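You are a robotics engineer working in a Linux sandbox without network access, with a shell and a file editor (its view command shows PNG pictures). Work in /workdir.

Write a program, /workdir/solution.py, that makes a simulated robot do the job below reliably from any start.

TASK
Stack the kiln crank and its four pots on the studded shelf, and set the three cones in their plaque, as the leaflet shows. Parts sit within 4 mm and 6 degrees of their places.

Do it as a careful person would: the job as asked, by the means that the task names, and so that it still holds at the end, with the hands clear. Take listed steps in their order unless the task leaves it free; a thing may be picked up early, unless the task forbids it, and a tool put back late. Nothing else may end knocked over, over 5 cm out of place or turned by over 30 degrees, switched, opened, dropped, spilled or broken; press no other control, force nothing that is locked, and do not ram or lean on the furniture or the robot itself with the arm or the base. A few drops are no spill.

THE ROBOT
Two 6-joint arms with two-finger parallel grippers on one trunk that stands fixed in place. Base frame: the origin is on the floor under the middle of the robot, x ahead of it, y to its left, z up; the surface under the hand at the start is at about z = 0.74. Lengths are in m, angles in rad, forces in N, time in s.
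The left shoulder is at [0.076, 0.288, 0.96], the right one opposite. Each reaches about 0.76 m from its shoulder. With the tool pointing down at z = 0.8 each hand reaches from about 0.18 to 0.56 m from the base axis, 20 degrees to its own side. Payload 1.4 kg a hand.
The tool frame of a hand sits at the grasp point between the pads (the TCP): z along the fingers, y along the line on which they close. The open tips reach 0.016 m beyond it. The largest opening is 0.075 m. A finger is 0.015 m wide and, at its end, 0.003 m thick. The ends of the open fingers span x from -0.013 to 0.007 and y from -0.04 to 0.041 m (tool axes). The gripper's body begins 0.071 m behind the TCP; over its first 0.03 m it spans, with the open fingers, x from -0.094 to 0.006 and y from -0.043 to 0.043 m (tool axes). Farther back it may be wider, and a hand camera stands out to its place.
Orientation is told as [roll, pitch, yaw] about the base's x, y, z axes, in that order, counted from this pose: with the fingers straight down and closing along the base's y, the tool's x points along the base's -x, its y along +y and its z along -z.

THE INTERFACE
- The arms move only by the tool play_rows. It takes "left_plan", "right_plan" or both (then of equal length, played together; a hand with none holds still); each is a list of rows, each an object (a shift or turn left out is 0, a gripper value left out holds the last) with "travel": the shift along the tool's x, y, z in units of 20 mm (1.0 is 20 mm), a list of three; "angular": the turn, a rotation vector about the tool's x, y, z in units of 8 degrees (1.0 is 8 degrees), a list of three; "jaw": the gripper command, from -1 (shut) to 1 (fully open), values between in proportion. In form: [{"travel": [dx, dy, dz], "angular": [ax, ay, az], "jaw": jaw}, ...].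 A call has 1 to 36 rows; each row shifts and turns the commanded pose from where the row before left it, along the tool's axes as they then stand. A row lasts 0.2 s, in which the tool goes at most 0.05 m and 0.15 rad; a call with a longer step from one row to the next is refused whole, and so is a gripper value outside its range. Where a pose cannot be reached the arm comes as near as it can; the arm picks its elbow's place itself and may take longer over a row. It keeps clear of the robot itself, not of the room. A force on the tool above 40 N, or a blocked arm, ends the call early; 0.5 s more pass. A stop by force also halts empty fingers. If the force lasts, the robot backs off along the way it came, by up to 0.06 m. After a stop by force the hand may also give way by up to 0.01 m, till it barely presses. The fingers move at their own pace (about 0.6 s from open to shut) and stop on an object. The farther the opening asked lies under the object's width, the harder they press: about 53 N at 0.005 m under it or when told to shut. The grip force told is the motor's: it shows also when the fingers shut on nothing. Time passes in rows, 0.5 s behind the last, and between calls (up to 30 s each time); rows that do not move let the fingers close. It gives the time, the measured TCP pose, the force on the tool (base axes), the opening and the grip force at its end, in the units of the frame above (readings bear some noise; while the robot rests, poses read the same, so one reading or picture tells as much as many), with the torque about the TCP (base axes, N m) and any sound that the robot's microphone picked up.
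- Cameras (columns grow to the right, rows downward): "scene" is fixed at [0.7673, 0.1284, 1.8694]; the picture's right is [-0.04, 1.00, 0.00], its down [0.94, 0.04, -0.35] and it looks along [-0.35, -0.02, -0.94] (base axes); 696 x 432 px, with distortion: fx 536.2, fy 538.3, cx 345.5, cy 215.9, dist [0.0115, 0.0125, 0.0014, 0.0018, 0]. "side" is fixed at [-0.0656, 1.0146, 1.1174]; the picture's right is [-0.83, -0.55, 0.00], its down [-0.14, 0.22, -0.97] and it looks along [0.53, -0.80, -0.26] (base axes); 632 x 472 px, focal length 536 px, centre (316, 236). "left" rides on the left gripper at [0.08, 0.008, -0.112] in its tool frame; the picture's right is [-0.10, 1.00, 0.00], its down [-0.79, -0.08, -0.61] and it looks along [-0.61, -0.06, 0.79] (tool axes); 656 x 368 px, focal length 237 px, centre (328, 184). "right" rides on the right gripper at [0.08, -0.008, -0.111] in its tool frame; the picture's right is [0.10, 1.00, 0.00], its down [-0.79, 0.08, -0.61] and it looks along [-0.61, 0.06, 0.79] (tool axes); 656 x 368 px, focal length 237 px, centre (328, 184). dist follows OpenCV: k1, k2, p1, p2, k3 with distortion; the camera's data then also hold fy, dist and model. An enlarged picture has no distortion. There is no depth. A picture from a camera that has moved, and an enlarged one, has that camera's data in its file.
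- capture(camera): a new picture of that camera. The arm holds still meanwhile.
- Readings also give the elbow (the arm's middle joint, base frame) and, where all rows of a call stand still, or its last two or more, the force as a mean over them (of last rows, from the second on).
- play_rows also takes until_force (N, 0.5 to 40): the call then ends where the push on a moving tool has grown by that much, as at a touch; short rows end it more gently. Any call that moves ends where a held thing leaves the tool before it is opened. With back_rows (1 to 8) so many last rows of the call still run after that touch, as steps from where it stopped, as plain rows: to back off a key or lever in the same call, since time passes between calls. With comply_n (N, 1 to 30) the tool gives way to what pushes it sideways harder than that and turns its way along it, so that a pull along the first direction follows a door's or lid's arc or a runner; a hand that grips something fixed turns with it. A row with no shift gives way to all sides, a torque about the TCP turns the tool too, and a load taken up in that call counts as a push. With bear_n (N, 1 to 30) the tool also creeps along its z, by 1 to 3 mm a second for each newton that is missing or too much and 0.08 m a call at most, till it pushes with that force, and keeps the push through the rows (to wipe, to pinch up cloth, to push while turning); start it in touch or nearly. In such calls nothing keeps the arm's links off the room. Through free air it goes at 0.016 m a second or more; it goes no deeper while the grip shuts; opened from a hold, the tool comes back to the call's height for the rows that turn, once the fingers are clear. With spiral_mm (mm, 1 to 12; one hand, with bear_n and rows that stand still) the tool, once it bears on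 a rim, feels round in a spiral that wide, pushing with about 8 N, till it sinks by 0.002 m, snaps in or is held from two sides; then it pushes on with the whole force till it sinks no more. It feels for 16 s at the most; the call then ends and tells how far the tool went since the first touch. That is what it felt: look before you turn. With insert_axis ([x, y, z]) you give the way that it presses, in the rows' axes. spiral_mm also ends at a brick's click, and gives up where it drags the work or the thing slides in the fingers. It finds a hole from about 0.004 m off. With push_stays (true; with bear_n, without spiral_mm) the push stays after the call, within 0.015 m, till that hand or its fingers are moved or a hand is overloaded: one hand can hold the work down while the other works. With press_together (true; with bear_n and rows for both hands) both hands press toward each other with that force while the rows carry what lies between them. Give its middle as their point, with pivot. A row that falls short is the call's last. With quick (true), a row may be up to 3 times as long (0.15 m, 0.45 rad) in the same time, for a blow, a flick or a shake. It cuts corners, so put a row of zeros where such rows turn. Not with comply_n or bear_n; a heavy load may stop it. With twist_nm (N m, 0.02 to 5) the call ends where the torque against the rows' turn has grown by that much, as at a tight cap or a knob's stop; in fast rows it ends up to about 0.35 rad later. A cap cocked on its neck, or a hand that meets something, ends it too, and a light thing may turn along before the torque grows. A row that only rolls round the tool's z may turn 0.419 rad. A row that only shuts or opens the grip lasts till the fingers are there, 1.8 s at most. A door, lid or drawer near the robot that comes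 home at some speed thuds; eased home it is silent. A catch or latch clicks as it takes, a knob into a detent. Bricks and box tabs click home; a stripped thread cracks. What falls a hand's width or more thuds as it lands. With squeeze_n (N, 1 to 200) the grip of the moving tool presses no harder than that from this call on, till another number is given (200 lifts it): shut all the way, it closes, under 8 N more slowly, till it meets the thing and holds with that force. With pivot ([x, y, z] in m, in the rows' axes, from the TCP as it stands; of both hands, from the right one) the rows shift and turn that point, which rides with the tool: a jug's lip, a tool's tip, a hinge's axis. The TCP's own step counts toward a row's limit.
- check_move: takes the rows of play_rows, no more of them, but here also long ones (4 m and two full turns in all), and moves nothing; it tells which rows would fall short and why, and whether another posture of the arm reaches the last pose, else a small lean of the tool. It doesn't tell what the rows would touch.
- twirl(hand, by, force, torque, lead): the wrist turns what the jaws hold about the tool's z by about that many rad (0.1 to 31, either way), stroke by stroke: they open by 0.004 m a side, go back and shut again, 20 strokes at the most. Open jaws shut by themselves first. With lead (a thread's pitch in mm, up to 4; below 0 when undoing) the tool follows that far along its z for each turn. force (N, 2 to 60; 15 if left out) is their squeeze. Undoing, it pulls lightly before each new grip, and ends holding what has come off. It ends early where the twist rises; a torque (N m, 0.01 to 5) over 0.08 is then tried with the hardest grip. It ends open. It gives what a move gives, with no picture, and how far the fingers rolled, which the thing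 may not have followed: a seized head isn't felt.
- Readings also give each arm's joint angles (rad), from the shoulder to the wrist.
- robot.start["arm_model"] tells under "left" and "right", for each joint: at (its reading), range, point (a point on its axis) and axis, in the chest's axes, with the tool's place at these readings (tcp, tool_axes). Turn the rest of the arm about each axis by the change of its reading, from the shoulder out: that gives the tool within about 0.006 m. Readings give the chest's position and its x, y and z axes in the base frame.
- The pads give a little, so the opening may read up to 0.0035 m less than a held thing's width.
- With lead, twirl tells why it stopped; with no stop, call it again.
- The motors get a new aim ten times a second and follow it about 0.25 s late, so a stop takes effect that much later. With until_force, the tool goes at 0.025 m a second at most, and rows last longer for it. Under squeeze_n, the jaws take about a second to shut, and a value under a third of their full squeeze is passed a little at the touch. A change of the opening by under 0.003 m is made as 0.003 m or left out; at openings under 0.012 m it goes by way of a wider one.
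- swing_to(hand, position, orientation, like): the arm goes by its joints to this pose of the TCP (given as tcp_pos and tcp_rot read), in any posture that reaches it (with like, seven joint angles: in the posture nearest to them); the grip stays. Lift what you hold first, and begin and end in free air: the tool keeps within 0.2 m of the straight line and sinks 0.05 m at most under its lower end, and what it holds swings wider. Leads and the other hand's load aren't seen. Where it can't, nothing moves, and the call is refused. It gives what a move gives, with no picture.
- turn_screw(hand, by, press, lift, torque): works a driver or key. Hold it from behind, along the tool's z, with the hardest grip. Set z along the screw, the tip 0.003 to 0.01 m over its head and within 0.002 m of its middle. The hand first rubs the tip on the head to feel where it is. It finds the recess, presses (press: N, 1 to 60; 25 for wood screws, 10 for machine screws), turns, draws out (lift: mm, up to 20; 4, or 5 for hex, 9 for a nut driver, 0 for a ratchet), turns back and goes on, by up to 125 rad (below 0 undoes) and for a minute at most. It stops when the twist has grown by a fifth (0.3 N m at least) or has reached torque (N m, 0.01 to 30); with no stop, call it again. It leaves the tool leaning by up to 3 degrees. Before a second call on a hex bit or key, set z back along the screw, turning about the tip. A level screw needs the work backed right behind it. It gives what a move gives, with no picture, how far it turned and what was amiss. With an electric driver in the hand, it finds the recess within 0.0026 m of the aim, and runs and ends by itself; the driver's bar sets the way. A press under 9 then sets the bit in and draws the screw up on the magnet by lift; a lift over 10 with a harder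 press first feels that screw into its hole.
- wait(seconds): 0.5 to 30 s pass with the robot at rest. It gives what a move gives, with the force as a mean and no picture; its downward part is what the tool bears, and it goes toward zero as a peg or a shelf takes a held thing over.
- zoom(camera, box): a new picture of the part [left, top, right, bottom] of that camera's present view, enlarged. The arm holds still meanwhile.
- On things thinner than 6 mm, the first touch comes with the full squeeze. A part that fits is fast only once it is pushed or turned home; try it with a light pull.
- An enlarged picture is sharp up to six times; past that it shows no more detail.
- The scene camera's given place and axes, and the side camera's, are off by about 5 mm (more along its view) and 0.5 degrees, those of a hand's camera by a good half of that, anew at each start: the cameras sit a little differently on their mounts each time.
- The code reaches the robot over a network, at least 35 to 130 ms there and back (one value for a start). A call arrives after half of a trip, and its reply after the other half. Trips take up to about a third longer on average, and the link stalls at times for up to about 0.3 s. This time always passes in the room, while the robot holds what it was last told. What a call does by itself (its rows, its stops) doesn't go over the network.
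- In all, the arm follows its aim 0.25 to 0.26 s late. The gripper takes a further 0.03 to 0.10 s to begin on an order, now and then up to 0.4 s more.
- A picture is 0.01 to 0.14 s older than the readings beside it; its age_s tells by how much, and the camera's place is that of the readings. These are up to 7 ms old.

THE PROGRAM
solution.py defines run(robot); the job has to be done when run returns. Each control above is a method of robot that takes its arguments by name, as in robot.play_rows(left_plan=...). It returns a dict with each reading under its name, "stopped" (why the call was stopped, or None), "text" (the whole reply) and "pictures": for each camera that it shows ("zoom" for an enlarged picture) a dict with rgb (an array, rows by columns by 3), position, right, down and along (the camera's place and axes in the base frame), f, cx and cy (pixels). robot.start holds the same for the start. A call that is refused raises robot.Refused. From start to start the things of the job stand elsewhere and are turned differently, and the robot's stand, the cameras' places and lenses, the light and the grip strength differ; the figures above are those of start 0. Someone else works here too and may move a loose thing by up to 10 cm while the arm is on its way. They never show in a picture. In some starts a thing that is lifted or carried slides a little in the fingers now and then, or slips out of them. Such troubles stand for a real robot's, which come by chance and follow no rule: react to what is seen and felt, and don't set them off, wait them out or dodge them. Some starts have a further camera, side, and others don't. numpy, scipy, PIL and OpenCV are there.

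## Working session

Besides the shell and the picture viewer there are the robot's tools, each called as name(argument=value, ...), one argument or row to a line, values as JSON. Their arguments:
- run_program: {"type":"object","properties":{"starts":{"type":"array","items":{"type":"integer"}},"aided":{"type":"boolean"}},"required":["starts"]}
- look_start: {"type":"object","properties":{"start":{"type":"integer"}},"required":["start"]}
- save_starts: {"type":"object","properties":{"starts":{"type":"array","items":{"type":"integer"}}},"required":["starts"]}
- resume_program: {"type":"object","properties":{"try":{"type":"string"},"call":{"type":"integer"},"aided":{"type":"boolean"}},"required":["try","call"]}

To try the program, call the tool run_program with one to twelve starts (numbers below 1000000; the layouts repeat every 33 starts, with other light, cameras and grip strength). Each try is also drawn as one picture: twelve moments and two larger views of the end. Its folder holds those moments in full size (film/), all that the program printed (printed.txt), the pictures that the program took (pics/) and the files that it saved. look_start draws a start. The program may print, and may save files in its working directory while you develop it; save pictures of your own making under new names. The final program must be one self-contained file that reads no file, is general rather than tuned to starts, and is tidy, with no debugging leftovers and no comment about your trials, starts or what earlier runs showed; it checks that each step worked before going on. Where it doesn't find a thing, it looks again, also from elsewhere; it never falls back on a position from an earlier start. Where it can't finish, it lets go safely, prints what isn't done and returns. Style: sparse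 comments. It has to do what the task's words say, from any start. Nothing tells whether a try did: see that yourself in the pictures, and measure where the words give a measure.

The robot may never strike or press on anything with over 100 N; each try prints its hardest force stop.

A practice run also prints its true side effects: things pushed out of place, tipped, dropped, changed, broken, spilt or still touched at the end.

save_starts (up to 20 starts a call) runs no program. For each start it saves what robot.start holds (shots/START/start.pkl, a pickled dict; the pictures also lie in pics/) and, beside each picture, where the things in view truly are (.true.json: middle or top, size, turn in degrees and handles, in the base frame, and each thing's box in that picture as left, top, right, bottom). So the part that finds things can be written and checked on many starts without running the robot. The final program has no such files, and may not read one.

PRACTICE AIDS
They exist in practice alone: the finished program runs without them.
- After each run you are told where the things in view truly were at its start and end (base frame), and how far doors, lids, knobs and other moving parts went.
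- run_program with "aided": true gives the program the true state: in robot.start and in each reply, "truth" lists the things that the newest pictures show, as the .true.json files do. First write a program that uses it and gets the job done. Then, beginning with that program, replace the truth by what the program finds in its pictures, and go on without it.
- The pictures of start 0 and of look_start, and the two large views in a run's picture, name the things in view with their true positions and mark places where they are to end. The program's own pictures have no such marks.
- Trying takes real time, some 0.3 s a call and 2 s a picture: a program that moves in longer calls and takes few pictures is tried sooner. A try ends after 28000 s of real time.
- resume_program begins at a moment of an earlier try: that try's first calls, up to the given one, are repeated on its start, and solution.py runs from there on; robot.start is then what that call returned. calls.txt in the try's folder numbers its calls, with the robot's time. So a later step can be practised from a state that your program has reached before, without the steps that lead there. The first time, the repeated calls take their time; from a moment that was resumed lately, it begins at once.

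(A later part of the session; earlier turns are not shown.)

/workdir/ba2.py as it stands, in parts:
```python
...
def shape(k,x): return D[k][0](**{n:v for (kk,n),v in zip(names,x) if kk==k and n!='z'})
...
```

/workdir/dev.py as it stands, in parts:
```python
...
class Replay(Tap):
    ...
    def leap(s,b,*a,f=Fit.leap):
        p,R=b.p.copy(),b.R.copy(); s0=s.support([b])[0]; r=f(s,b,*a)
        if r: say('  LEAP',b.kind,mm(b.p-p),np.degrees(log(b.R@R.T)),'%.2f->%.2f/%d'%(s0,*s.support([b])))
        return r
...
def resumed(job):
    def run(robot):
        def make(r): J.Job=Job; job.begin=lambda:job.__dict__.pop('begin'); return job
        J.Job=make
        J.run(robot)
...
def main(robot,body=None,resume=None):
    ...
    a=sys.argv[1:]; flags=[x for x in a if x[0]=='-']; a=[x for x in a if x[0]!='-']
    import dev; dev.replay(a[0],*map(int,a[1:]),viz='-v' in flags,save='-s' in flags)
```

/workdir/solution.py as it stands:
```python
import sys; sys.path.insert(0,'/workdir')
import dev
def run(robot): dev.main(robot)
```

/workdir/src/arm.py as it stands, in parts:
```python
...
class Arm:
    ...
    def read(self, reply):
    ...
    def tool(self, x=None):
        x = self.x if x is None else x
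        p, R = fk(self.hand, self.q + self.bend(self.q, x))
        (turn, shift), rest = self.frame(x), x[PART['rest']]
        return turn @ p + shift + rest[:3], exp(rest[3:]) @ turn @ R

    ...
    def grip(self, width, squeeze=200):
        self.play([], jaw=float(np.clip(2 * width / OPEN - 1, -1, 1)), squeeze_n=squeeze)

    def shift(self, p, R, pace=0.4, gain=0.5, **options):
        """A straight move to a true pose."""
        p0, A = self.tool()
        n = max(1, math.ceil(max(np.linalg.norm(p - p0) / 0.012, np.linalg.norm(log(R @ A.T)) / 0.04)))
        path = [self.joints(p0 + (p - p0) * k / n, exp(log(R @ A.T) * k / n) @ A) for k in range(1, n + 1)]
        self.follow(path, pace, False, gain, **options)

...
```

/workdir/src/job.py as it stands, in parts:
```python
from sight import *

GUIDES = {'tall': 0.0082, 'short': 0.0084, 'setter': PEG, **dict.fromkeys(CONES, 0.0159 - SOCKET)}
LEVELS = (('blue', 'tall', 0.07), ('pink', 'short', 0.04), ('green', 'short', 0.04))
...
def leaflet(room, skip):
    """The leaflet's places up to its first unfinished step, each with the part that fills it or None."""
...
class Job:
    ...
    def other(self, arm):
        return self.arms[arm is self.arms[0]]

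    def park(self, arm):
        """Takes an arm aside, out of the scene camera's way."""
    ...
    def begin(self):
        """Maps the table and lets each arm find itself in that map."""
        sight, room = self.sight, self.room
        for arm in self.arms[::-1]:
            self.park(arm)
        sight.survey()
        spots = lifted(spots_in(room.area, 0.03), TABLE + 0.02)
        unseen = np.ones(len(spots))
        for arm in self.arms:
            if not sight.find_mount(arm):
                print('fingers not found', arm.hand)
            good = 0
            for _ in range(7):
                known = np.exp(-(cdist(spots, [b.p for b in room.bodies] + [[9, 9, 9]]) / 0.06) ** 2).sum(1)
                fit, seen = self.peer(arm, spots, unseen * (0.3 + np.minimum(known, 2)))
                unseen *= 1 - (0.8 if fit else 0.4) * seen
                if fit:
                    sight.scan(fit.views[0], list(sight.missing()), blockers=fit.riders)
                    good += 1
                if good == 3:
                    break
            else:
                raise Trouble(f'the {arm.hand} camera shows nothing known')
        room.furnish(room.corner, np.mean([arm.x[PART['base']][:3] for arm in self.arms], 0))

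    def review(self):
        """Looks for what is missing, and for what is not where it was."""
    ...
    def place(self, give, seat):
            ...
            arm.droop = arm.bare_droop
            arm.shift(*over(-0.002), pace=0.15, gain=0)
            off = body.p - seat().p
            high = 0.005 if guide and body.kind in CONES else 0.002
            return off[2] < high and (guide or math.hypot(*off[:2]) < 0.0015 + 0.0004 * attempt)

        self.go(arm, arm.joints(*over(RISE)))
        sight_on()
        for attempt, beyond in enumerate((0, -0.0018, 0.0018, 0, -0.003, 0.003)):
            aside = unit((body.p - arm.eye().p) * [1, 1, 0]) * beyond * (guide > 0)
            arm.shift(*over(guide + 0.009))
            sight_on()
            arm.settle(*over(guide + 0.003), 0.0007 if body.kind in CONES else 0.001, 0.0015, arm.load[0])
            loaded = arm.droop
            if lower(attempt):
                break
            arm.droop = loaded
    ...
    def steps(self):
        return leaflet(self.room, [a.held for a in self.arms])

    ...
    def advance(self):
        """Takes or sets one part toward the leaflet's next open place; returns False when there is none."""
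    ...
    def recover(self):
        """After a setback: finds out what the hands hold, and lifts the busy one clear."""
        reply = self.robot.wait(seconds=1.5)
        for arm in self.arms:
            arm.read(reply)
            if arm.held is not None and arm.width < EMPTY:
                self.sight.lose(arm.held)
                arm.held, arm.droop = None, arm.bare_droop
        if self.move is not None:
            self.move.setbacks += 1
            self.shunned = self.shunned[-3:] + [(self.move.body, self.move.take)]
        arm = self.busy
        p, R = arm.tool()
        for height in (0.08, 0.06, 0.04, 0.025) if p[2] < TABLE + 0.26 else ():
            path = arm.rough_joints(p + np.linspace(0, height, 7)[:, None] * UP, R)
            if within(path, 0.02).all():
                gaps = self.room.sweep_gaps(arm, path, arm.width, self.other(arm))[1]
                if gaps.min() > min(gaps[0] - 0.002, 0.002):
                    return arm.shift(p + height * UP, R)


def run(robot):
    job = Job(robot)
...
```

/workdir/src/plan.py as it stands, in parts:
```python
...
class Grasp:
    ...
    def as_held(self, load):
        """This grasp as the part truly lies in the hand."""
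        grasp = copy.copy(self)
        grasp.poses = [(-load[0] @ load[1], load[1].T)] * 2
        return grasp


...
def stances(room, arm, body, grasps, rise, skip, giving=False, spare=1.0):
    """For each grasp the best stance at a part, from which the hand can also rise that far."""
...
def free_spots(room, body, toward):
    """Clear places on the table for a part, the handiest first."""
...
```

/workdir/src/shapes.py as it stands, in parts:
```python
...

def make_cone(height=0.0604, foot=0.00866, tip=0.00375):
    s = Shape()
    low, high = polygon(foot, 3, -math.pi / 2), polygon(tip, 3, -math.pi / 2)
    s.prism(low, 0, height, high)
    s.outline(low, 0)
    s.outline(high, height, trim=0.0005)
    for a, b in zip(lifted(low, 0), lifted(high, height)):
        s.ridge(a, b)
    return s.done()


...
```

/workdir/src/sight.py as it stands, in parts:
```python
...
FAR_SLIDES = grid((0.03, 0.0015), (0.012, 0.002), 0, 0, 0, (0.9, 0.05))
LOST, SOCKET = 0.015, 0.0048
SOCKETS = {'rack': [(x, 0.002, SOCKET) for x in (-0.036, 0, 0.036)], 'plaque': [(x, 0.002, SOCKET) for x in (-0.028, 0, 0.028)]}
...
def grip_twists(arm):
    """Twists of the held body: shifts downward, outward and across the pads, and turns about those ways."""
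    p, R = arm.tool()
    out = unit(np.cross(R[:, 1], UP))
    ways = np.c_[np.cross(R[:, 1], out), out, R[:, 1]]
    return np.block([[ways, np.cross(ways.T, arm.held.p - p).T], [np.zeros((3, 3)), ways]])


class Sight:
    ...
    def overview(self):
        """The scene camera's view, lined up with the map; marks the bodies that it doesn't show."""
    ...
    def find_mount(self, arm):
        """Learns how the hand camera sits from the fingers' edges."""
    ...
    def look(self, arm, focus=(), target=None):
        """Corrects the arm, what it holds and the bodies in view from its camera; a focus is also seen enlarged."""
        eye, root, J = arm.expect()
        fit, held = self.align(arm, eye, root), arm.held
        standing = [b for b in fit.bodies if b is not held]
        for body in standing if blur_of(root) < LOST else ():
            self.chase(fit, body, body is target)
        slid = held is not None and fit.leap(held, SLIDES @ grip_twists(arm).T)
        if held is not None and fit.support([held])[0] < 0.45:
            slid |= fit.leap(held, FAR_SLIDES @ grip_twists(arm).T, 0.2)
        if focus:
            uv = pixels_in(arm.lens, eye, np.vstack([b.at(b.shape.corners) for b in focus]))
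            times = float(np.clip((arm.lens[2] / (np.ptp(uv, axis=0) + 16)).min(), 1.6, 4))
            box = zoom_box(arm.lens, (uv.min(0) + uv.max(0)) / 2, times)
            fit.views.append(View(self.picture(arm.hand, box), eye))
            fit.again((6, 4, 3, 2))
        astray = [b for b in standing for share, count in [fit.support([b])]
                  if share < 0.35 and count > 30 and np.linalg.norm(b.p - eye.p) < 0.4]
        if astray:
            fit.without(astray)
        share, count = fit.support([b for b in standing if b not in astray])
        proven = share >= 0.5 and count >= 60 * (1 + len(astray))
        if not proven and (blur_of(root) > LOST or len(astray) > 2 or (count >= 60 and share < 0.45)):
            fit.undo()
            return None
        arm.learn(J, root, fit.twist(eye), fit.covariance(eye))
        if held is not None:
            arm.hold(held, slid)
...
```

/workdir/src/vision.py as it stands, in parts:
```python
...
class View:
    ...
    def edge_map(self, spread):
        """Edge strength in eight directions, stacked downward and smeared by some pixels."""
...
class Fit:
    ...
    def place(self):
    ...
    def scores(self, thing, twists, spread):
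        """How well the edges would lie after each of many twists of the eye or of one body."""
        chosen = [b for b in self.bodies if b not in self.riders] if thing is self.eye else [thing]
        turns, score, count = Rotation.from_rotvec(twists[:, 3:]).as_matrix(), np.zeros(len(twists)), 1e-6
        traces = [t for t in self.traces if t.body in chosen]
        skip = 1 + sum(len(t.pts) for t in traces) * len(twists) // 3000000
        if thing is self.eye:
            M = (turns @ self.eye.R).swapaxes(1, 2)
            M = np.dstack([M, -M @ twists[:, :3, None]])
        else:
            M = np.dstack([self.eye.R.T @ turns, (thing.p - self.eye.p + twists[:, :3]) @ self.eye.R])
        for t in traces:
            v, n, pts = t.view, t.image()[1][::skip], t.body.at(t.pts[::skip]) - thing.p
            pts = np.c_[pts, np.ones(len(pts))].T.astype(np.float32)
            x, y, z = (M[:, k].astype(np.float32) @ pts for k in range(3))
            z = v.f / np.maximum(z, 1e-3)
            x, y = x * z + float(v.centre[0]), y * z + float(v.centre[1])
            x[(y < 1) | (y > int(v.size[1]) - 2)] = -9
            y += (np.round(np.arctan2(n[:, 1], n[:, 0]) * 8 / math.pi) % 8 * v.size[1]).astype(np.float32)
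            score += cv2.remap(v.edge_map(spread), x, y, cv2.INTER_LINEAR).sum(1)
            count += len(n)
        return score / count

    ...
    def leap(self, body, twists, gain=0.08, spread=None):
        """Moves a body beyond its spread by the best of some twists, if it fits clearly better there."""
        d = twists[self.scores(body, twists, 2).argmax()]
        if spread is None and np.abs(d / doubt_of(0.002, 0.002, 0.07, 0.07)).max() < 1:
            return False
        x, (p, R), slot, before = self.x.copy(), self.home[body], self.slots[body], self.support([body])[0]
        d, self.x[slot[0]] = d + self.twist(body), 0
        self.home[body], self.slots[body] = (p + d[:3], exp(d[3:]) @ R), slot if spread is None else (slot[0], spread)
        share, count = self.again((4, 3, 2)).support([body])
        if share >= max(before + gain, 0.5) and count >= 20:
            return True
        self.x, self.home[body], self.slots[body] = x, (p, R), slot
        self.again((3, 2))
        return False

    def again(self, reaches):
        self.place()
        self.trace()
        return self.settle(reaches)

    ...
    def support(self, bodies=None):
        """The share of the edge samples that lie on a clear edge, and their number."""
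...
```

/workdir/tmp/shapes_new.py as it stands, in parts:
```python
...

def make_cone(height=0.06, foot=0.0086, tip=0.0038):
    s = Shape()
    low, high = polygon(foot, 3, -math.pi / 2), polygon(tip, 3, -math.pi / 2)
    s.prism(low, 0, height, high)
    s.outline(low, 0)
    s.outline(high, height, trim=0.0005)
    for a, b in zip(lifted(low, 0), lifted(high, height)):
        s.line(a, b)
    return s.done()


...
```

View /workdir/tmp/a.png

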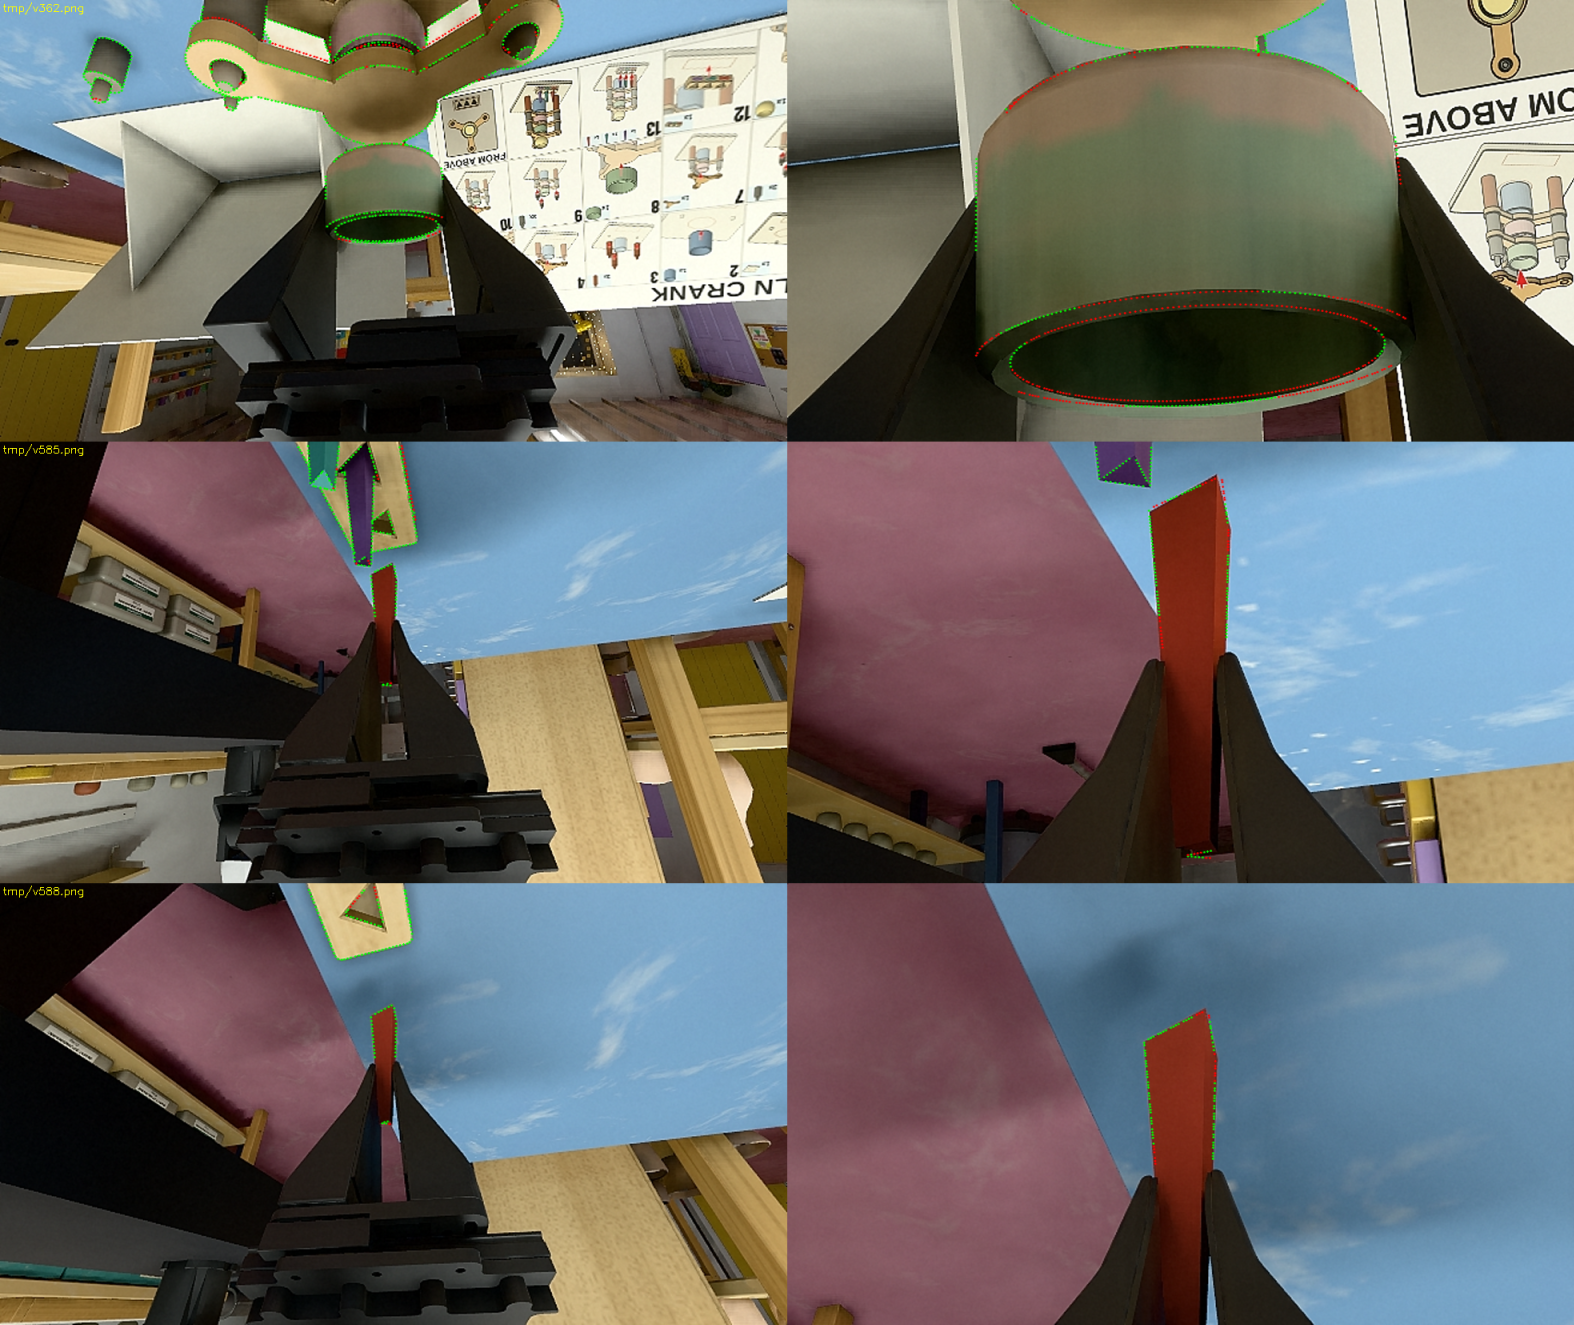

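```bash
cd /workdir && cat > ed.py <<'E'
def sub(f,a,b,n=1):
    p=f if f.endswith('.py') else f'src/{f}.py'; s=open(p).read(); assert s.count(a)>=1,(f,a); open(p,'w').write(s.replace(a,b) if n==0 else s.replace(a,b,n))
def between(f,a,b,new):
    p=f if f.endswith('.py') else f'src/{f}.py'; s=open(p).read(); i=s.index(a); j=s.index(b,i+1) if b else len(s); open(p,'w').write(s[:i]+new+s[j:])
E
python - <<'E'
from ed import *
sub('shapes',"height=0.0604, foot","height=0.06, foot")
sub('sight',"LOST, SOCKET = 0.015, 0.0048","LOST, SOCKET = 0.015, 0.0051")
sub('vision',"cv2.remap(v.edge_map(spread), x, y","cv2.remap(v.edge_map(spread * (v.f / self.views[0].f) ** 0.8), x, y")
sub('vision',"share, count = self.again((4, 3, 2)).support([body])","share, count = self.again((5, 3, 2)).support([body])")
between('sight',"        slid = held is not None and fit.leap","        if focus:","")
sub('sight',"""            fit.again((6, 4, 3, 2))
""","""            fit.again((6, 4, 3, 2))
        slid = held is not None and fit.leap(held, SLIDES @ grip_twists(arm).T, 0.1)
        if held is not None and fit.support([held])[0] < 0.45:
            slid |= fit.leap(held, FAR_SLIDES @ grip_twists(arm).T, 0.2)
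""")
sub('job',"(0, -0.0018, 0.0018, 0, -0.003, 0.003)","(0, -0.0022, 0.0022, 0, -0.0038, 0.0038)")
between('job',"def run(robot):",None,'''    def confirm(self):
        """A last look from above, with the hands clear."""
        for arm in (self.busy, self.other(self.busy)):
            self.park(arm)
        self.sight.overview()
        self.review()
        return self.unfinished() is None

    def unfinished(self):
        """The kind of the first part that is not in its place."""
        if self.room.one('shelf') is None:
            return 'shelf'
        return next((goal.kind for goal, part in self.steps() if part is None), None)

    def work(self):
        """Goes on till the job is done, or till setbacks pile up with no headway."""
        begun, troubled, setbacks, furthest = False, False, 0, 0
        for _ in range(160):
            try:
                if troubled:
                    troubled = False
                    self.recover()
                if not begun:
                    self.begin()
                    begun = True
                self.review()
                if not self.advance() and self.confirm():
                    return
                seated = sum(part is not None for _, part in self.steps())
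                setbacks, furthest = setbacks * (seated <= furthest), max(furthest, seated)
            except Trouble as trouble:
                print('Setback:', trouble)
                troubled, setbacks = True, setbacks + 1
                if setbacks > 10:
                    return

    def let_go(self, arm):
        """Leaves what a hand still holds on the nearest clear spot, or else on whatever lies below."""
        body = arm.held
        grasp = self.move.take.grasp.as_held(arm.load)
        for spot in free_spots(self.room, body, lambda spots: np.linalg.norm(spots - body.p, axis=1)):
            for give in stances(self.room, arm, spot, [grasp], RISE, [body], True, 0.0).values():
                with suppress(Trouble):
                    self.place(give, lambda: spot)
                if arm.held is None:
                    return
        with suppress(Trouble):
            p, R = arm.tool()
            arm.shift(p - (body.at(body.shape.corners)[:, 2].min() - TABLE) * UP, R, pace=0.15, until_force=6)
        arm.grip(grasp.openings[0])
        arm.held = None

    def finish(self):
        """Empties the hands and takes them clear."""
        for arm in (self.busy, self.other(self.busy)):
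            with suppress(Trouble):
                if arm.held is not None:
                    self.let_go(arm)
            with suppress(Trouble):
                self.park(arm)


def run(robot):
    job = Job(robot)
    job.work()
    job.finish()
    kind = job.unfinished()
    print(f'Not done: the {kind} part is not in its place, nor what follows it in the leaflet.' if kind else 'Done.')
''')
sub('job',"""                    return arm.shift(p + height * UP, R)


    def confirm""","""                    return arm.shift(p + height * UP, R)

    def confirm""")
sub('job',"from sight import *\n","from sight import *\nfrom contextlib import suppress\n")
sub('job',"""            if not sight.find_mount(arm):
                print('fingers not found', arm.hand)
""","""            sight.find_mount(arm)
""")
open('solution.py','w').write("import dev\ndef run(robot): dev.main(robot,resume=('012_start0',571))\n")
E
python dev.py 012_start0 571 589 | grep -vE "shift miss|settle" | cut -c1-170; cat runs/012_start0/calls.txt | sed -n 568,574p
```

```text
[571] PICK red left [322.6 -53.3 745. ] -> [462.1 173.2 761.1] tilt 35 pt [ 0.  -1.5 42. ] cost 0.8+0.2
[576]   look l [-0.1  0.6 -0.  -0.  -0.   0.1] 0.93/659  red [-0.1 -0.2  0.   0.   0.   2. ] 0.94/174  1s
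[580]   look l [-1.  -0.4  0.3 -0.4  0.  -0.3] 0.92/827  red [ 0.3 -0.1  0.   0.   0.   8. ] 0.93/159  2s
[582]   grip 8.3 22.6
[584]   LEAP rack [-0.  -0.1  0. ] [  0.   0. 180.] 0.68->0.81/132
[585]   look l [-0.   0.2 -0.4  0.3 -0.1  0.1] 0.86/428  red [  1.2  -0.1   0.9  -3.6 -28.3   3.7] 0.84/153  1s
[588]   look l [ 0.9  1.  -0.1  0.6 -0.4  0. ] 0.91/227  red [  1.1  -0.4   0.5  -6.6 -30.1   2.1] 0.91/129  1s
[589] END of replay capture wait
568 897.4 s play_rows
569 898.7 s play_rows
570 898.8 s capture
571 900.5 s zoom
572 902.1 s play_rows
573 910.0 s play_rows
574 915.0 s play_rows
```

resume_program(
  try="012_start0",
  call=571,
  aided=true,
)

```text
start 0: the program crashed; ended at 901 s after 0 calls; force stops 0; side effects: none; picture: runs/013_start0/film.png
truly, at the start (base frame, m): studded kiln shelf middle [0.537, 0.138, 0.752], turned -92.0 degrees; blue sake cup middle [0.566, -0.202, 0.768], turned -83.0 degrees; tall crank pillar middle [0.627, -0.199, 0.785], turned 36.0 degrees; tall crank pillar middle [0.376, -0.079, 0.785], turned 167.0 degrees; tall crank pillar middle [0.359, -0.138, 0.785], turned -26.0 degrees; three-armed setter middle [0.394, 0.339, 0.746], turned -93.0 degrees; pink ramekin middle [0.534, -0.054, 0.755], turned -32.0 degrees; short crank pillar middle [0.306, 0.093, 0.77], turned 108.0 degrees; short crank pillar middle [0.636, -0.016, 0.77], turned 157.0 degrees; short crank pillar middle [0.468, -0.28, 0.77], turned -80.0 degrees; three-armed setter middle [0.564, 0.336, 0.746], turned -90.0 degrees; green ramekin middle [0.358, -0.235, 0.755], turned -145.0 degrees; short crank pillar middle [0.476, -0.144, 0.77], turned -18.0 degrees; short crank pillar middle [0.386, 0.114, 0.77], turned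 -47.0 degrees; short crank pillar middle [0.605, -0.118, 0.77], turned -39.0 degrees; three-armed setter middle [0.518, 0.539, 0.746], turned 27.0 degrees
truly, at the end (base frame, m): studded kiln shelf middle [0.537, 0.138, 0.752], turned -92.0 degrees; blue sake cup middle [0.56, 0.138, 0.784], turned -56.0 degrees; tall crank pillar middle [0.52, 0.076, 0.801], turned 63.0 degrees; tall crank pillar middle [0.632, 0.134, 0.801], turned -166.0 degrees; tall crank pillar middle [0.526, 0.201, 0.801], turned 17.0 degrees; three-armed setter middle [0.577, 0.136, 0.936], turned -92.0 degrees; pink ramekin middle [0.559, 0.138, 0.853], turned -19.0 degrees; short crank pillar middle [0.52, 0.076, 0.868], turned 135.0 degrees; short crank pillar middle [0.631, 0.135, 0.92], turned 154.0 degrees; short crank pillar middle [0.521, 0.076, 0.92], turned -38.0 degrees; three-armed setter middle [0.578, 0.136, 0.884], turned -93.0 degrees; green ramekin middle [0.559, 0.138, 0.905], turned -113.0 degrees; short crank pillar middle [0.631, 0.134, 0.868], turned 9.0 degrees; short crank pillar middle [0.527, 0.201, 0.868], turned -31.0 degrees; short crank pillar middle [0.527, 0.2, 0.92], turned -29.0 degrees; three-armed setter middle [0.578, 0.136, 0.832], turned -93.0 degrees
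Traceback (most recent call last):
  File "solution.py", line 1, in <module>
    import dev
ModuleNotFoundError: No module named 'dev'
```

```bash
cd /workdir && cat > mk.sh <<'E'
#!/bin/bash
# mk.sh [RUN CALL]: dev stub
if [ -n "$1" ]; then R=",resume=('$1',$2)"; fi
printf "import sys; sys.path.insert(0,'/workdir')\nimport dev\ndef run(robot): dev.main(robot$R)\n" > /workdir/solution.py
E
chmod +x mk.sh; ./mk.sh 012_start0 571; cat solution.py
```

```text
import sys; sys.path.insert(0,'/workdir')
import dev
def run(robot): dev.main(robot,resume=('012_start0',571))
```

resume_program(
  try="012_start0",
  call=571,
  aided=true,
)

```text
start 0: the program ran to its end; ended at 1088 s after 112 calls; force stops 0; side effects: none; picture: runs/014_start0/film.png
truly, at the start (base frame, m): studded kiln shelf middle [0.537, 0.138, 0.752], turned -92.0 degrees; blue sake cup middle [0.566, -0.202, 0.768], turned -83.0 degrees; tall crank pillar middle [0.627, -0.199, 0.785], turned 36.0 degrees; tall crank pillar middle [0.376, -0.079, 0.785], turned 167.0 degrees; tall crank pillar middle [0.359, -0.138, 0.785], turned -26.0 degrees; three-armed setter middle [0.394, 0.339, 0.746], turned -93.0 degrees; pink ramekin middle [0.534, -0.054, 0.755], turned -32.0 degrees; short crank pillar middle [0.306, 0.093, 0.77], turned 108.0 degrees; short crank pillar middle [0.636, -0.016, 0.77], turned 157.0 degrees; short crank pillar middle [0.468, -0.28, 0.77], turned -80.0 degrees; three-armed setter middle [0.564, 0.336, 0.746], turned -90.0 degrees; green ramekin middle [0.358, -0.235, 0.755], turned -145.0 degrees; short crank pillar middle [0.476, -0.144, 0.77], turned -18.0 degrees; short crank pillar middle [0.386, 0.114, 0.77], turned -47.0 degrees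; short crank pillar middle [0.605, -0.118, 0.77], turned -39.0 degrees; three-armed setter middle [0.518, 0.539, 0.746], turned 27.0 degrees
truly, at the end (base frame, m): studded kiln shelf middle [0.537, 0.138, 0.752], turned -92.0 degrees; blue sake cup middle [0.56, 0.138, 0.784], turned -56.0 degrees; tall crank pillar middle [0.52, 0.076, 0.801], turned 63.0 degrees; tall crank pillar middle [0.632, 0.134, 0.801], turned -166.0 degrees; tall crank pillar middle [0.526, 0.201, 0.801], turned 17.0 degrees; three-armed setter middle [0.577, 0.136, 0.936], turned -92.0 degrees; pink ramekin middle [0.559, 0.138, 0.853], turned -19.0 degrees; short crank pillar middle [0.52, 0.076, 0.868], turned 135.0 degrees; short crank pillar middle [0.631, 0.135, 0.92], turned 154.0 degrees; short crank pillar middle [0.521, 0.076, 0.92], turned -38.0 degrees; three-armed setter middle [0.578, 0.136, 0.884], turned -93.0 degrees; green ramekin middle [0.559, 0.138, 0.905], turned -113.0 degrees; short crank pillar middle [0.631, 0.134, 0.868], turned 9.0 degrees; short crank pillar middle [0.527, 0.201, 0.868], turned -31.0 degrees; short crank pillar middle [0.527, 0.2, 0.92], turned -29.0 degrees; three-armed setter middle [0.578, 0.136, 0.832], turned -93.0 degrees
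Done.
```

```bash
cd /workdir && cut -c1-150 runs/014_start0/out.txt | sed 's/droop \[[^]]*\]//'
```

```text
[0] PICK red left [322.6 -53.3 745. ] -> [462.1 173.2 761.1] tilt 35 pt [ 0.  -1.5 42. ] cost 0.8+0.2
[5]   look l [-1.5  0.3 -0.1 -0.   1.2 -0.6] 0.93/666  red [ 0.3 -0.2  0.   0.   0.  11. ] 0.94/176  5s
[6]     shift miss [ 0.5  1.6 -0.1] [-1.  -1.3  9.8]  F [ 2.1 -2.1 -0.9]
[6]   settle [ 0.5  1.6 -0.1] in 0
[7]     shift miss [ 0.8  0.  -0.8] [2.4 1.4 2.3]  F [-0.2 -0.4  1. ]
[9]   look l [ 0.7  0.6 -0.   0.1 -0.5  0.6] 0.93/774  red [-0.4 -0.3  0.   0.   0.  -1.6] 0.94/160  4s
[10]     shift miss [ 0.2 -1.2 -0.2] [ 1.4  0.9 -0.3]  F [0.1 0.8 0.5]
[11]     shift miss [ 0.7 -0.4 -0.4] [ 1.4  0.6 -1.2]  F [-1.7  2.6  0.6]
[11]   settle [ 0.7 -0.4 -0.4] in 2
[12]   grip 8.3 22.0
[13]     shift miss [0.3 0.9 0.8] [-0.7 -1.1 -0.1]  F [ 0.1  0.3 -0.5]
[15]   look l [ 0.5  0.4 -0.1  0.1 -0.2  0.2] 0.88/392  red [-0.2  0.   0.2  0.7  4.2 -4.8] 0.97/174  4s
[19]   look l [-0.6 -0.4 -0.1  3.4  1.3 -0. ] 0.87/2386  red [-0.1  0.   0.2  3.1  2.3 -0.2] 0.93/139  6s
[20]     shift miss [-0.3  0.8 -0.5] [-2.9  3.3 -1.2]  F [ 0.  -0.8  0.9]
[22]   look l [-0.1 -0.5  0.4  0.6  1.2  0. ] 0.83/2320  red [-0.2  0.   0.3  3.4  3.7 -0.8] 0.91/146  5s
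[23]     shift miss [-0.2  0.3 -0.5] [-1.6  1.2 -2.7]  F [-0.7 -0.7  1.4]
[23]   settle [-0.2  0.3 -0.5] in 1
[24]     shift miss [-0.2  0.2 -0.9] [-1.3  2.1 -2.5]  F [ 0.3 -0.7  1.1]
[25]     shift miss [-0.5  0.2 -0.6] [-1.5  1.6 -2.7]  F [-0.8  0.   0.1]
[26]     shift miss [-1.2  0.6 -2.3] [-0.1  4.5 -1.8]  F [0.2 0.1 1.3]
[26]   release at [463.5 172.9 761.4] force [0.2 0.1 1.3]
[28]     shift miss [-1.9  1.4 -1. ] [4.4 2.8 1.9]  F [ 1.1 -0.2 -0.3]
[30]   look l [ 0.1  0.5 -0.2  1.2  0.1  0.4] 0.90/2155  red [0.6 0.9 0.  0.  0.  3.4] 0.96/225  6s
[30] PLACED red [1.6 0.6 0. ] vs shelf [ -29.6 -100.7   21.1] yaw -0.0 t=74
[30] PICK teal left [323.3  18.6 745. ] -> [460.8 145.4 761.1] tilt 41 pt [ 0.  -1.5 42. ] cost 0.2+1.0
[34]   LEAP rack [ 0.  -0.1  0. ] [  0.   0. 180.] 0.86->0.98/136
[35]   look l [-0.1 -0.1  0.3  1.3 -0.3 -0.2] 0.96/824  teal [-0.  -0.9  0.   0.   0.   4. ] 0.95/227  4s
[36]     shift miss [ 0.7 -1.   1. ] [-4.2 -1.8 -3.4]  F [-1.6  1.8  1.5]
[36]   settle [ 0.7 -1.   1. ] in 0
[37]     shift miss [ 0.6 -1.2  0.4] [-5.7 -1.2 -1. ]  F [1.1 0.2 0.5]
[39]   look l [-0.3  0.   0.3  0.8 -0.2 -0.5] 0.89/802  teal [ 0.  -1.5  0.   0.   0.   7.7] 0.93/235  4s
[40]     shift miss [ 0.2 -0.1  0.5] [-1.3  1.   0.6]  F [ 0.4 -0.5  0.2]
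[40]   settle [ 0.2 -0.1  0.5] in 1
[41]   grip 7.9 31.9
[42]     shift miss [-0.8  0.4 -0.5] [ 5.5 -0.4  2.3]  F [ 0.2  0.2 -1.8]
[44]   look l [ 0.5  0.5 -0.1  0.5 -0.3  0.3] 0.95/483  teal [ -0.3   0.1  -0.5   0.8  -1.8 -10.2] 0.90/173  4s
[47]   look l [0.1 1.6 0.1 3.3 1.6 2.2] 0.86/2580  teal [-0.  -0.3 -0.4  1.8  2.7 -9.5] 0.92/133  6s
[48]     shift miss [ 0.3 -0.4 -0. ] [ 0.4  0.6 -4.2]  F [-0.4 -0.3  0.6]
[50]   look l [-0.4 -0.6  0.3  0.2  0.8 -0.1] 0.85/2466  teal [ -0.   -0.2  -0.5   3.9   3.2 -10. ] 0.87/145  6s
[51]     shift miss [-0.2 -0.1  0.4] [-1.   0.5 -4. ]  F [-0.3 -0.8  0.3]
[51]   settle [-0.2 -0.1  0.4] in 1
[52]     shift miss [-2.   0.7 -3.4] [ 3.5 13.3 -1.3]  F [-0.5 -0.7  0.9]
[53]     shift miss [-2.   0.5 -0.8] [3.6 6.5 2.4]  F [-0.9  0.1 -0.7]
[55]   look l [-0.3 -0.9 -0.2 -0.1  1.  -0.8] 0.85/2481  teal [-0.  -0.1 -0.4  5.7  4.1 -9.9] 0.90/143  5s
[56]     shift miss [ 0.3 -0.1 -0.1] [-0.   1.1  2.6]  F [ 2.3 -0.6 -0.6]
[56]   settle [ 0.2 -0.1 -0.1] in 1
[57]     shift miss [-0.3  0.1 -3.2] [0.8 2.1 1.9]  F [ 0.4 -0.3  1. ]
[58]     shift miss [1.3 2.  0.4] [ 3.7 -2.2  5.7]  F [-2.3  1.9 -0.3]
[60]   look l [ 0.2 -0.2  0.6 -0.  -0.5  0.2] 0.85/2500  teal [-0.1 -0.1 -0.4  5.7  4.2 -9.2] 0.90/141  5s
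[61]     shift miss [-0.7 -0.   0.2] [ 1.6  2.6 -3.3]  F [ 0.2 -0.8  0.7]
[62]     shift miss [ 0.7 -0.6 -0.2] [-2.2 -3.2 -4. ]  F [ 2.3 -0.9 -0.5]
[63]     shift miss [ 0.9 -0.9  0.7] [-2.1 -2.5 -3.2]  F [ 0.4  0.8 -0.1]
[64]     shift miss [-1.9  1.5 -0.6] [5.9 5.4 3. ]  F [ 1.6 -1.5 -0.1]
[65]     shift miss [ 2.1 -1.1  0.4] [-6.2 -7.4  0.1]  F [ 2.6 -1.4 -0.9]
[66]     shift miss [-1.1  0.7  0.1] [1.4 1.2 1.4]  F [-2.7  2.   0.4]
[66]   settle [-1.1  0.8  0.1] in 6
[67]     shift miss [ 1.1 -0.6  0.1] [1.6 2.1 1.6]  F [-0.7 -0.3  0.3]
[68]     shift miss [-0.8  0.4 -0.4] [4.4 8.3 2. ]  F [-0.3  0.   1.5]
[69]     shift miss [-1.1  0.7 -1.9] [2.7 4.2 1.7]  F [-1.3  1.4  0.8]
[69]   release at [464.  145.6 761. ] force [-1.3  1.4  0.8]
[71]     shift miss [0.1 0.5 0.5] [ 5.6  5.3 -0.2]  F [ 0.7 -0.7 -0.1]
[73]   look l [-0.  -0.2 -0.2  0.9 -0.9  0.3] 0.88/2362  teal [-2.2  0.5  0.   0.   0.  -8.5] 0.98/233  8s
[73] PLACED teal [ 1.7 -0.1  0. ] vs shelf [  -0.8 -100.6   21.1] yaw -1.1 t=189
[73] PICK purple left [322.9 -17.4 745. ] -> [459.4 117.7 761.1] tilt 46 pt [ 0.  -1.5 42. ] cost 0.2+1.2
[78]   look l [-0.   0.5  0.3  0.5  0.1 -0.3] 0.97/609  purple [-0.1 -0.8  0.   0.   0.  -3.4] 0.97/231  6s
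[79]     shift miss [-0.1 -0.4  0.6] [-2.2  2.5 -2.4]  F [ 0.3 -0.7  0.2]
[79]   settle [-0.1 -0.4  0.6] in 0
[80]     shift miss [ 0.5 -0.3  0.2] [ 0.8 -1.5  0.3]  F [1.1 0.7 0.9]
[82]   look l [-0.  -0.5 -0.   1.1  0.  -0.1] 0.83/670  purple [ 0.  -0.3  0.   0.   0.   0.8] 0.92/239  5s
[83]     shift miss [0.2 0.  1.1] [-0.9 -3.2  0.7]  F [-0.7  0.4  0.3]
[83]   settle [0.2 0.  1.1] in 1
[84]   grip 7.9 23.8
[85]     shift miss [-0.6  0.9 -1.3] [-0.4  1.5  5.4]  F [ 0.6  0.8 -0.1]
[87]   look l [ 0.3  0.6 -0.1  0.3 -0.1  0.1] 0.97/361  purple [  0.1  -0.    0.4   0.   -9.9 -14.2] 0.96/162  5s
[91]   look l [-0.6 -0.7 -0.   0.8  1.7  0.4] 0.86/2578  purple [-0.2  0.3  0.4 11.8  6.7 -9.5] 0.96/128  5s
[92]     shift miss [0.6 0.3 0.9] [-1.3  6.8 -3.9]  F [-0.2 -0.9 -0.7]
[94]   look l [-0.  -0.2 -0.2  0.  -0.1  0.5] 0.87/2581  purple [ -0.2   0.2   0.5  10.9   6.3 -10.3] 0.97/137  4s
[95]     shift miss [ 0.6 -2.1  1.6] [ 2.4 -1.9  0.2]  F [-3.3  1.9  0.6]
[96]     shift miss [-1.5 -0.3 -1.4] [ 2.8 -4.5  0.8]  F [-1.4  0.1  0.5]
[97]     shift miss [-0.1  0.3  0.5] [3.1 2.2 1.5]  F [0.7 0.7 0. ]
[97]   settle [-0.2  0.4  0.5] in 3
[98]     shift miss [-0.5  1.  -1.4] [0.7 6.7 1.9]  F [0.3 0.  0.9]
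[99]     shift miss [-0.   0.6 -1.1] [ 1.8  2.7 -2.9]  F [-0.7  0.4  1.3]
[100]     shift miss [-1.1  0.8 -1.7] [ 5.3 10.3 -1.2]  F [-1.  -0.5  0.6]
[100]   release at [460.6 117.3 760.8] force [-1.  -0.5  0.6]
[102]     shift miss [-1.6  0.5 -0.3] [ 3.6  5.  -0.9]  F [ 1.8 -1.6 -2.4]
[104]   look l [ 0.  -0.1 -0.  -0.1  0.4  0.2] 0.86/2592  purple [  0.1  -0.8   0.    0.    0.  -22.8] 0.96/236  8s
[104] PLACED purple [ 0.3 -0.6  0. ] vs shelf [  27.5 -102.5   21.1] yaw -2.2 t=268
[112] took 281s
```

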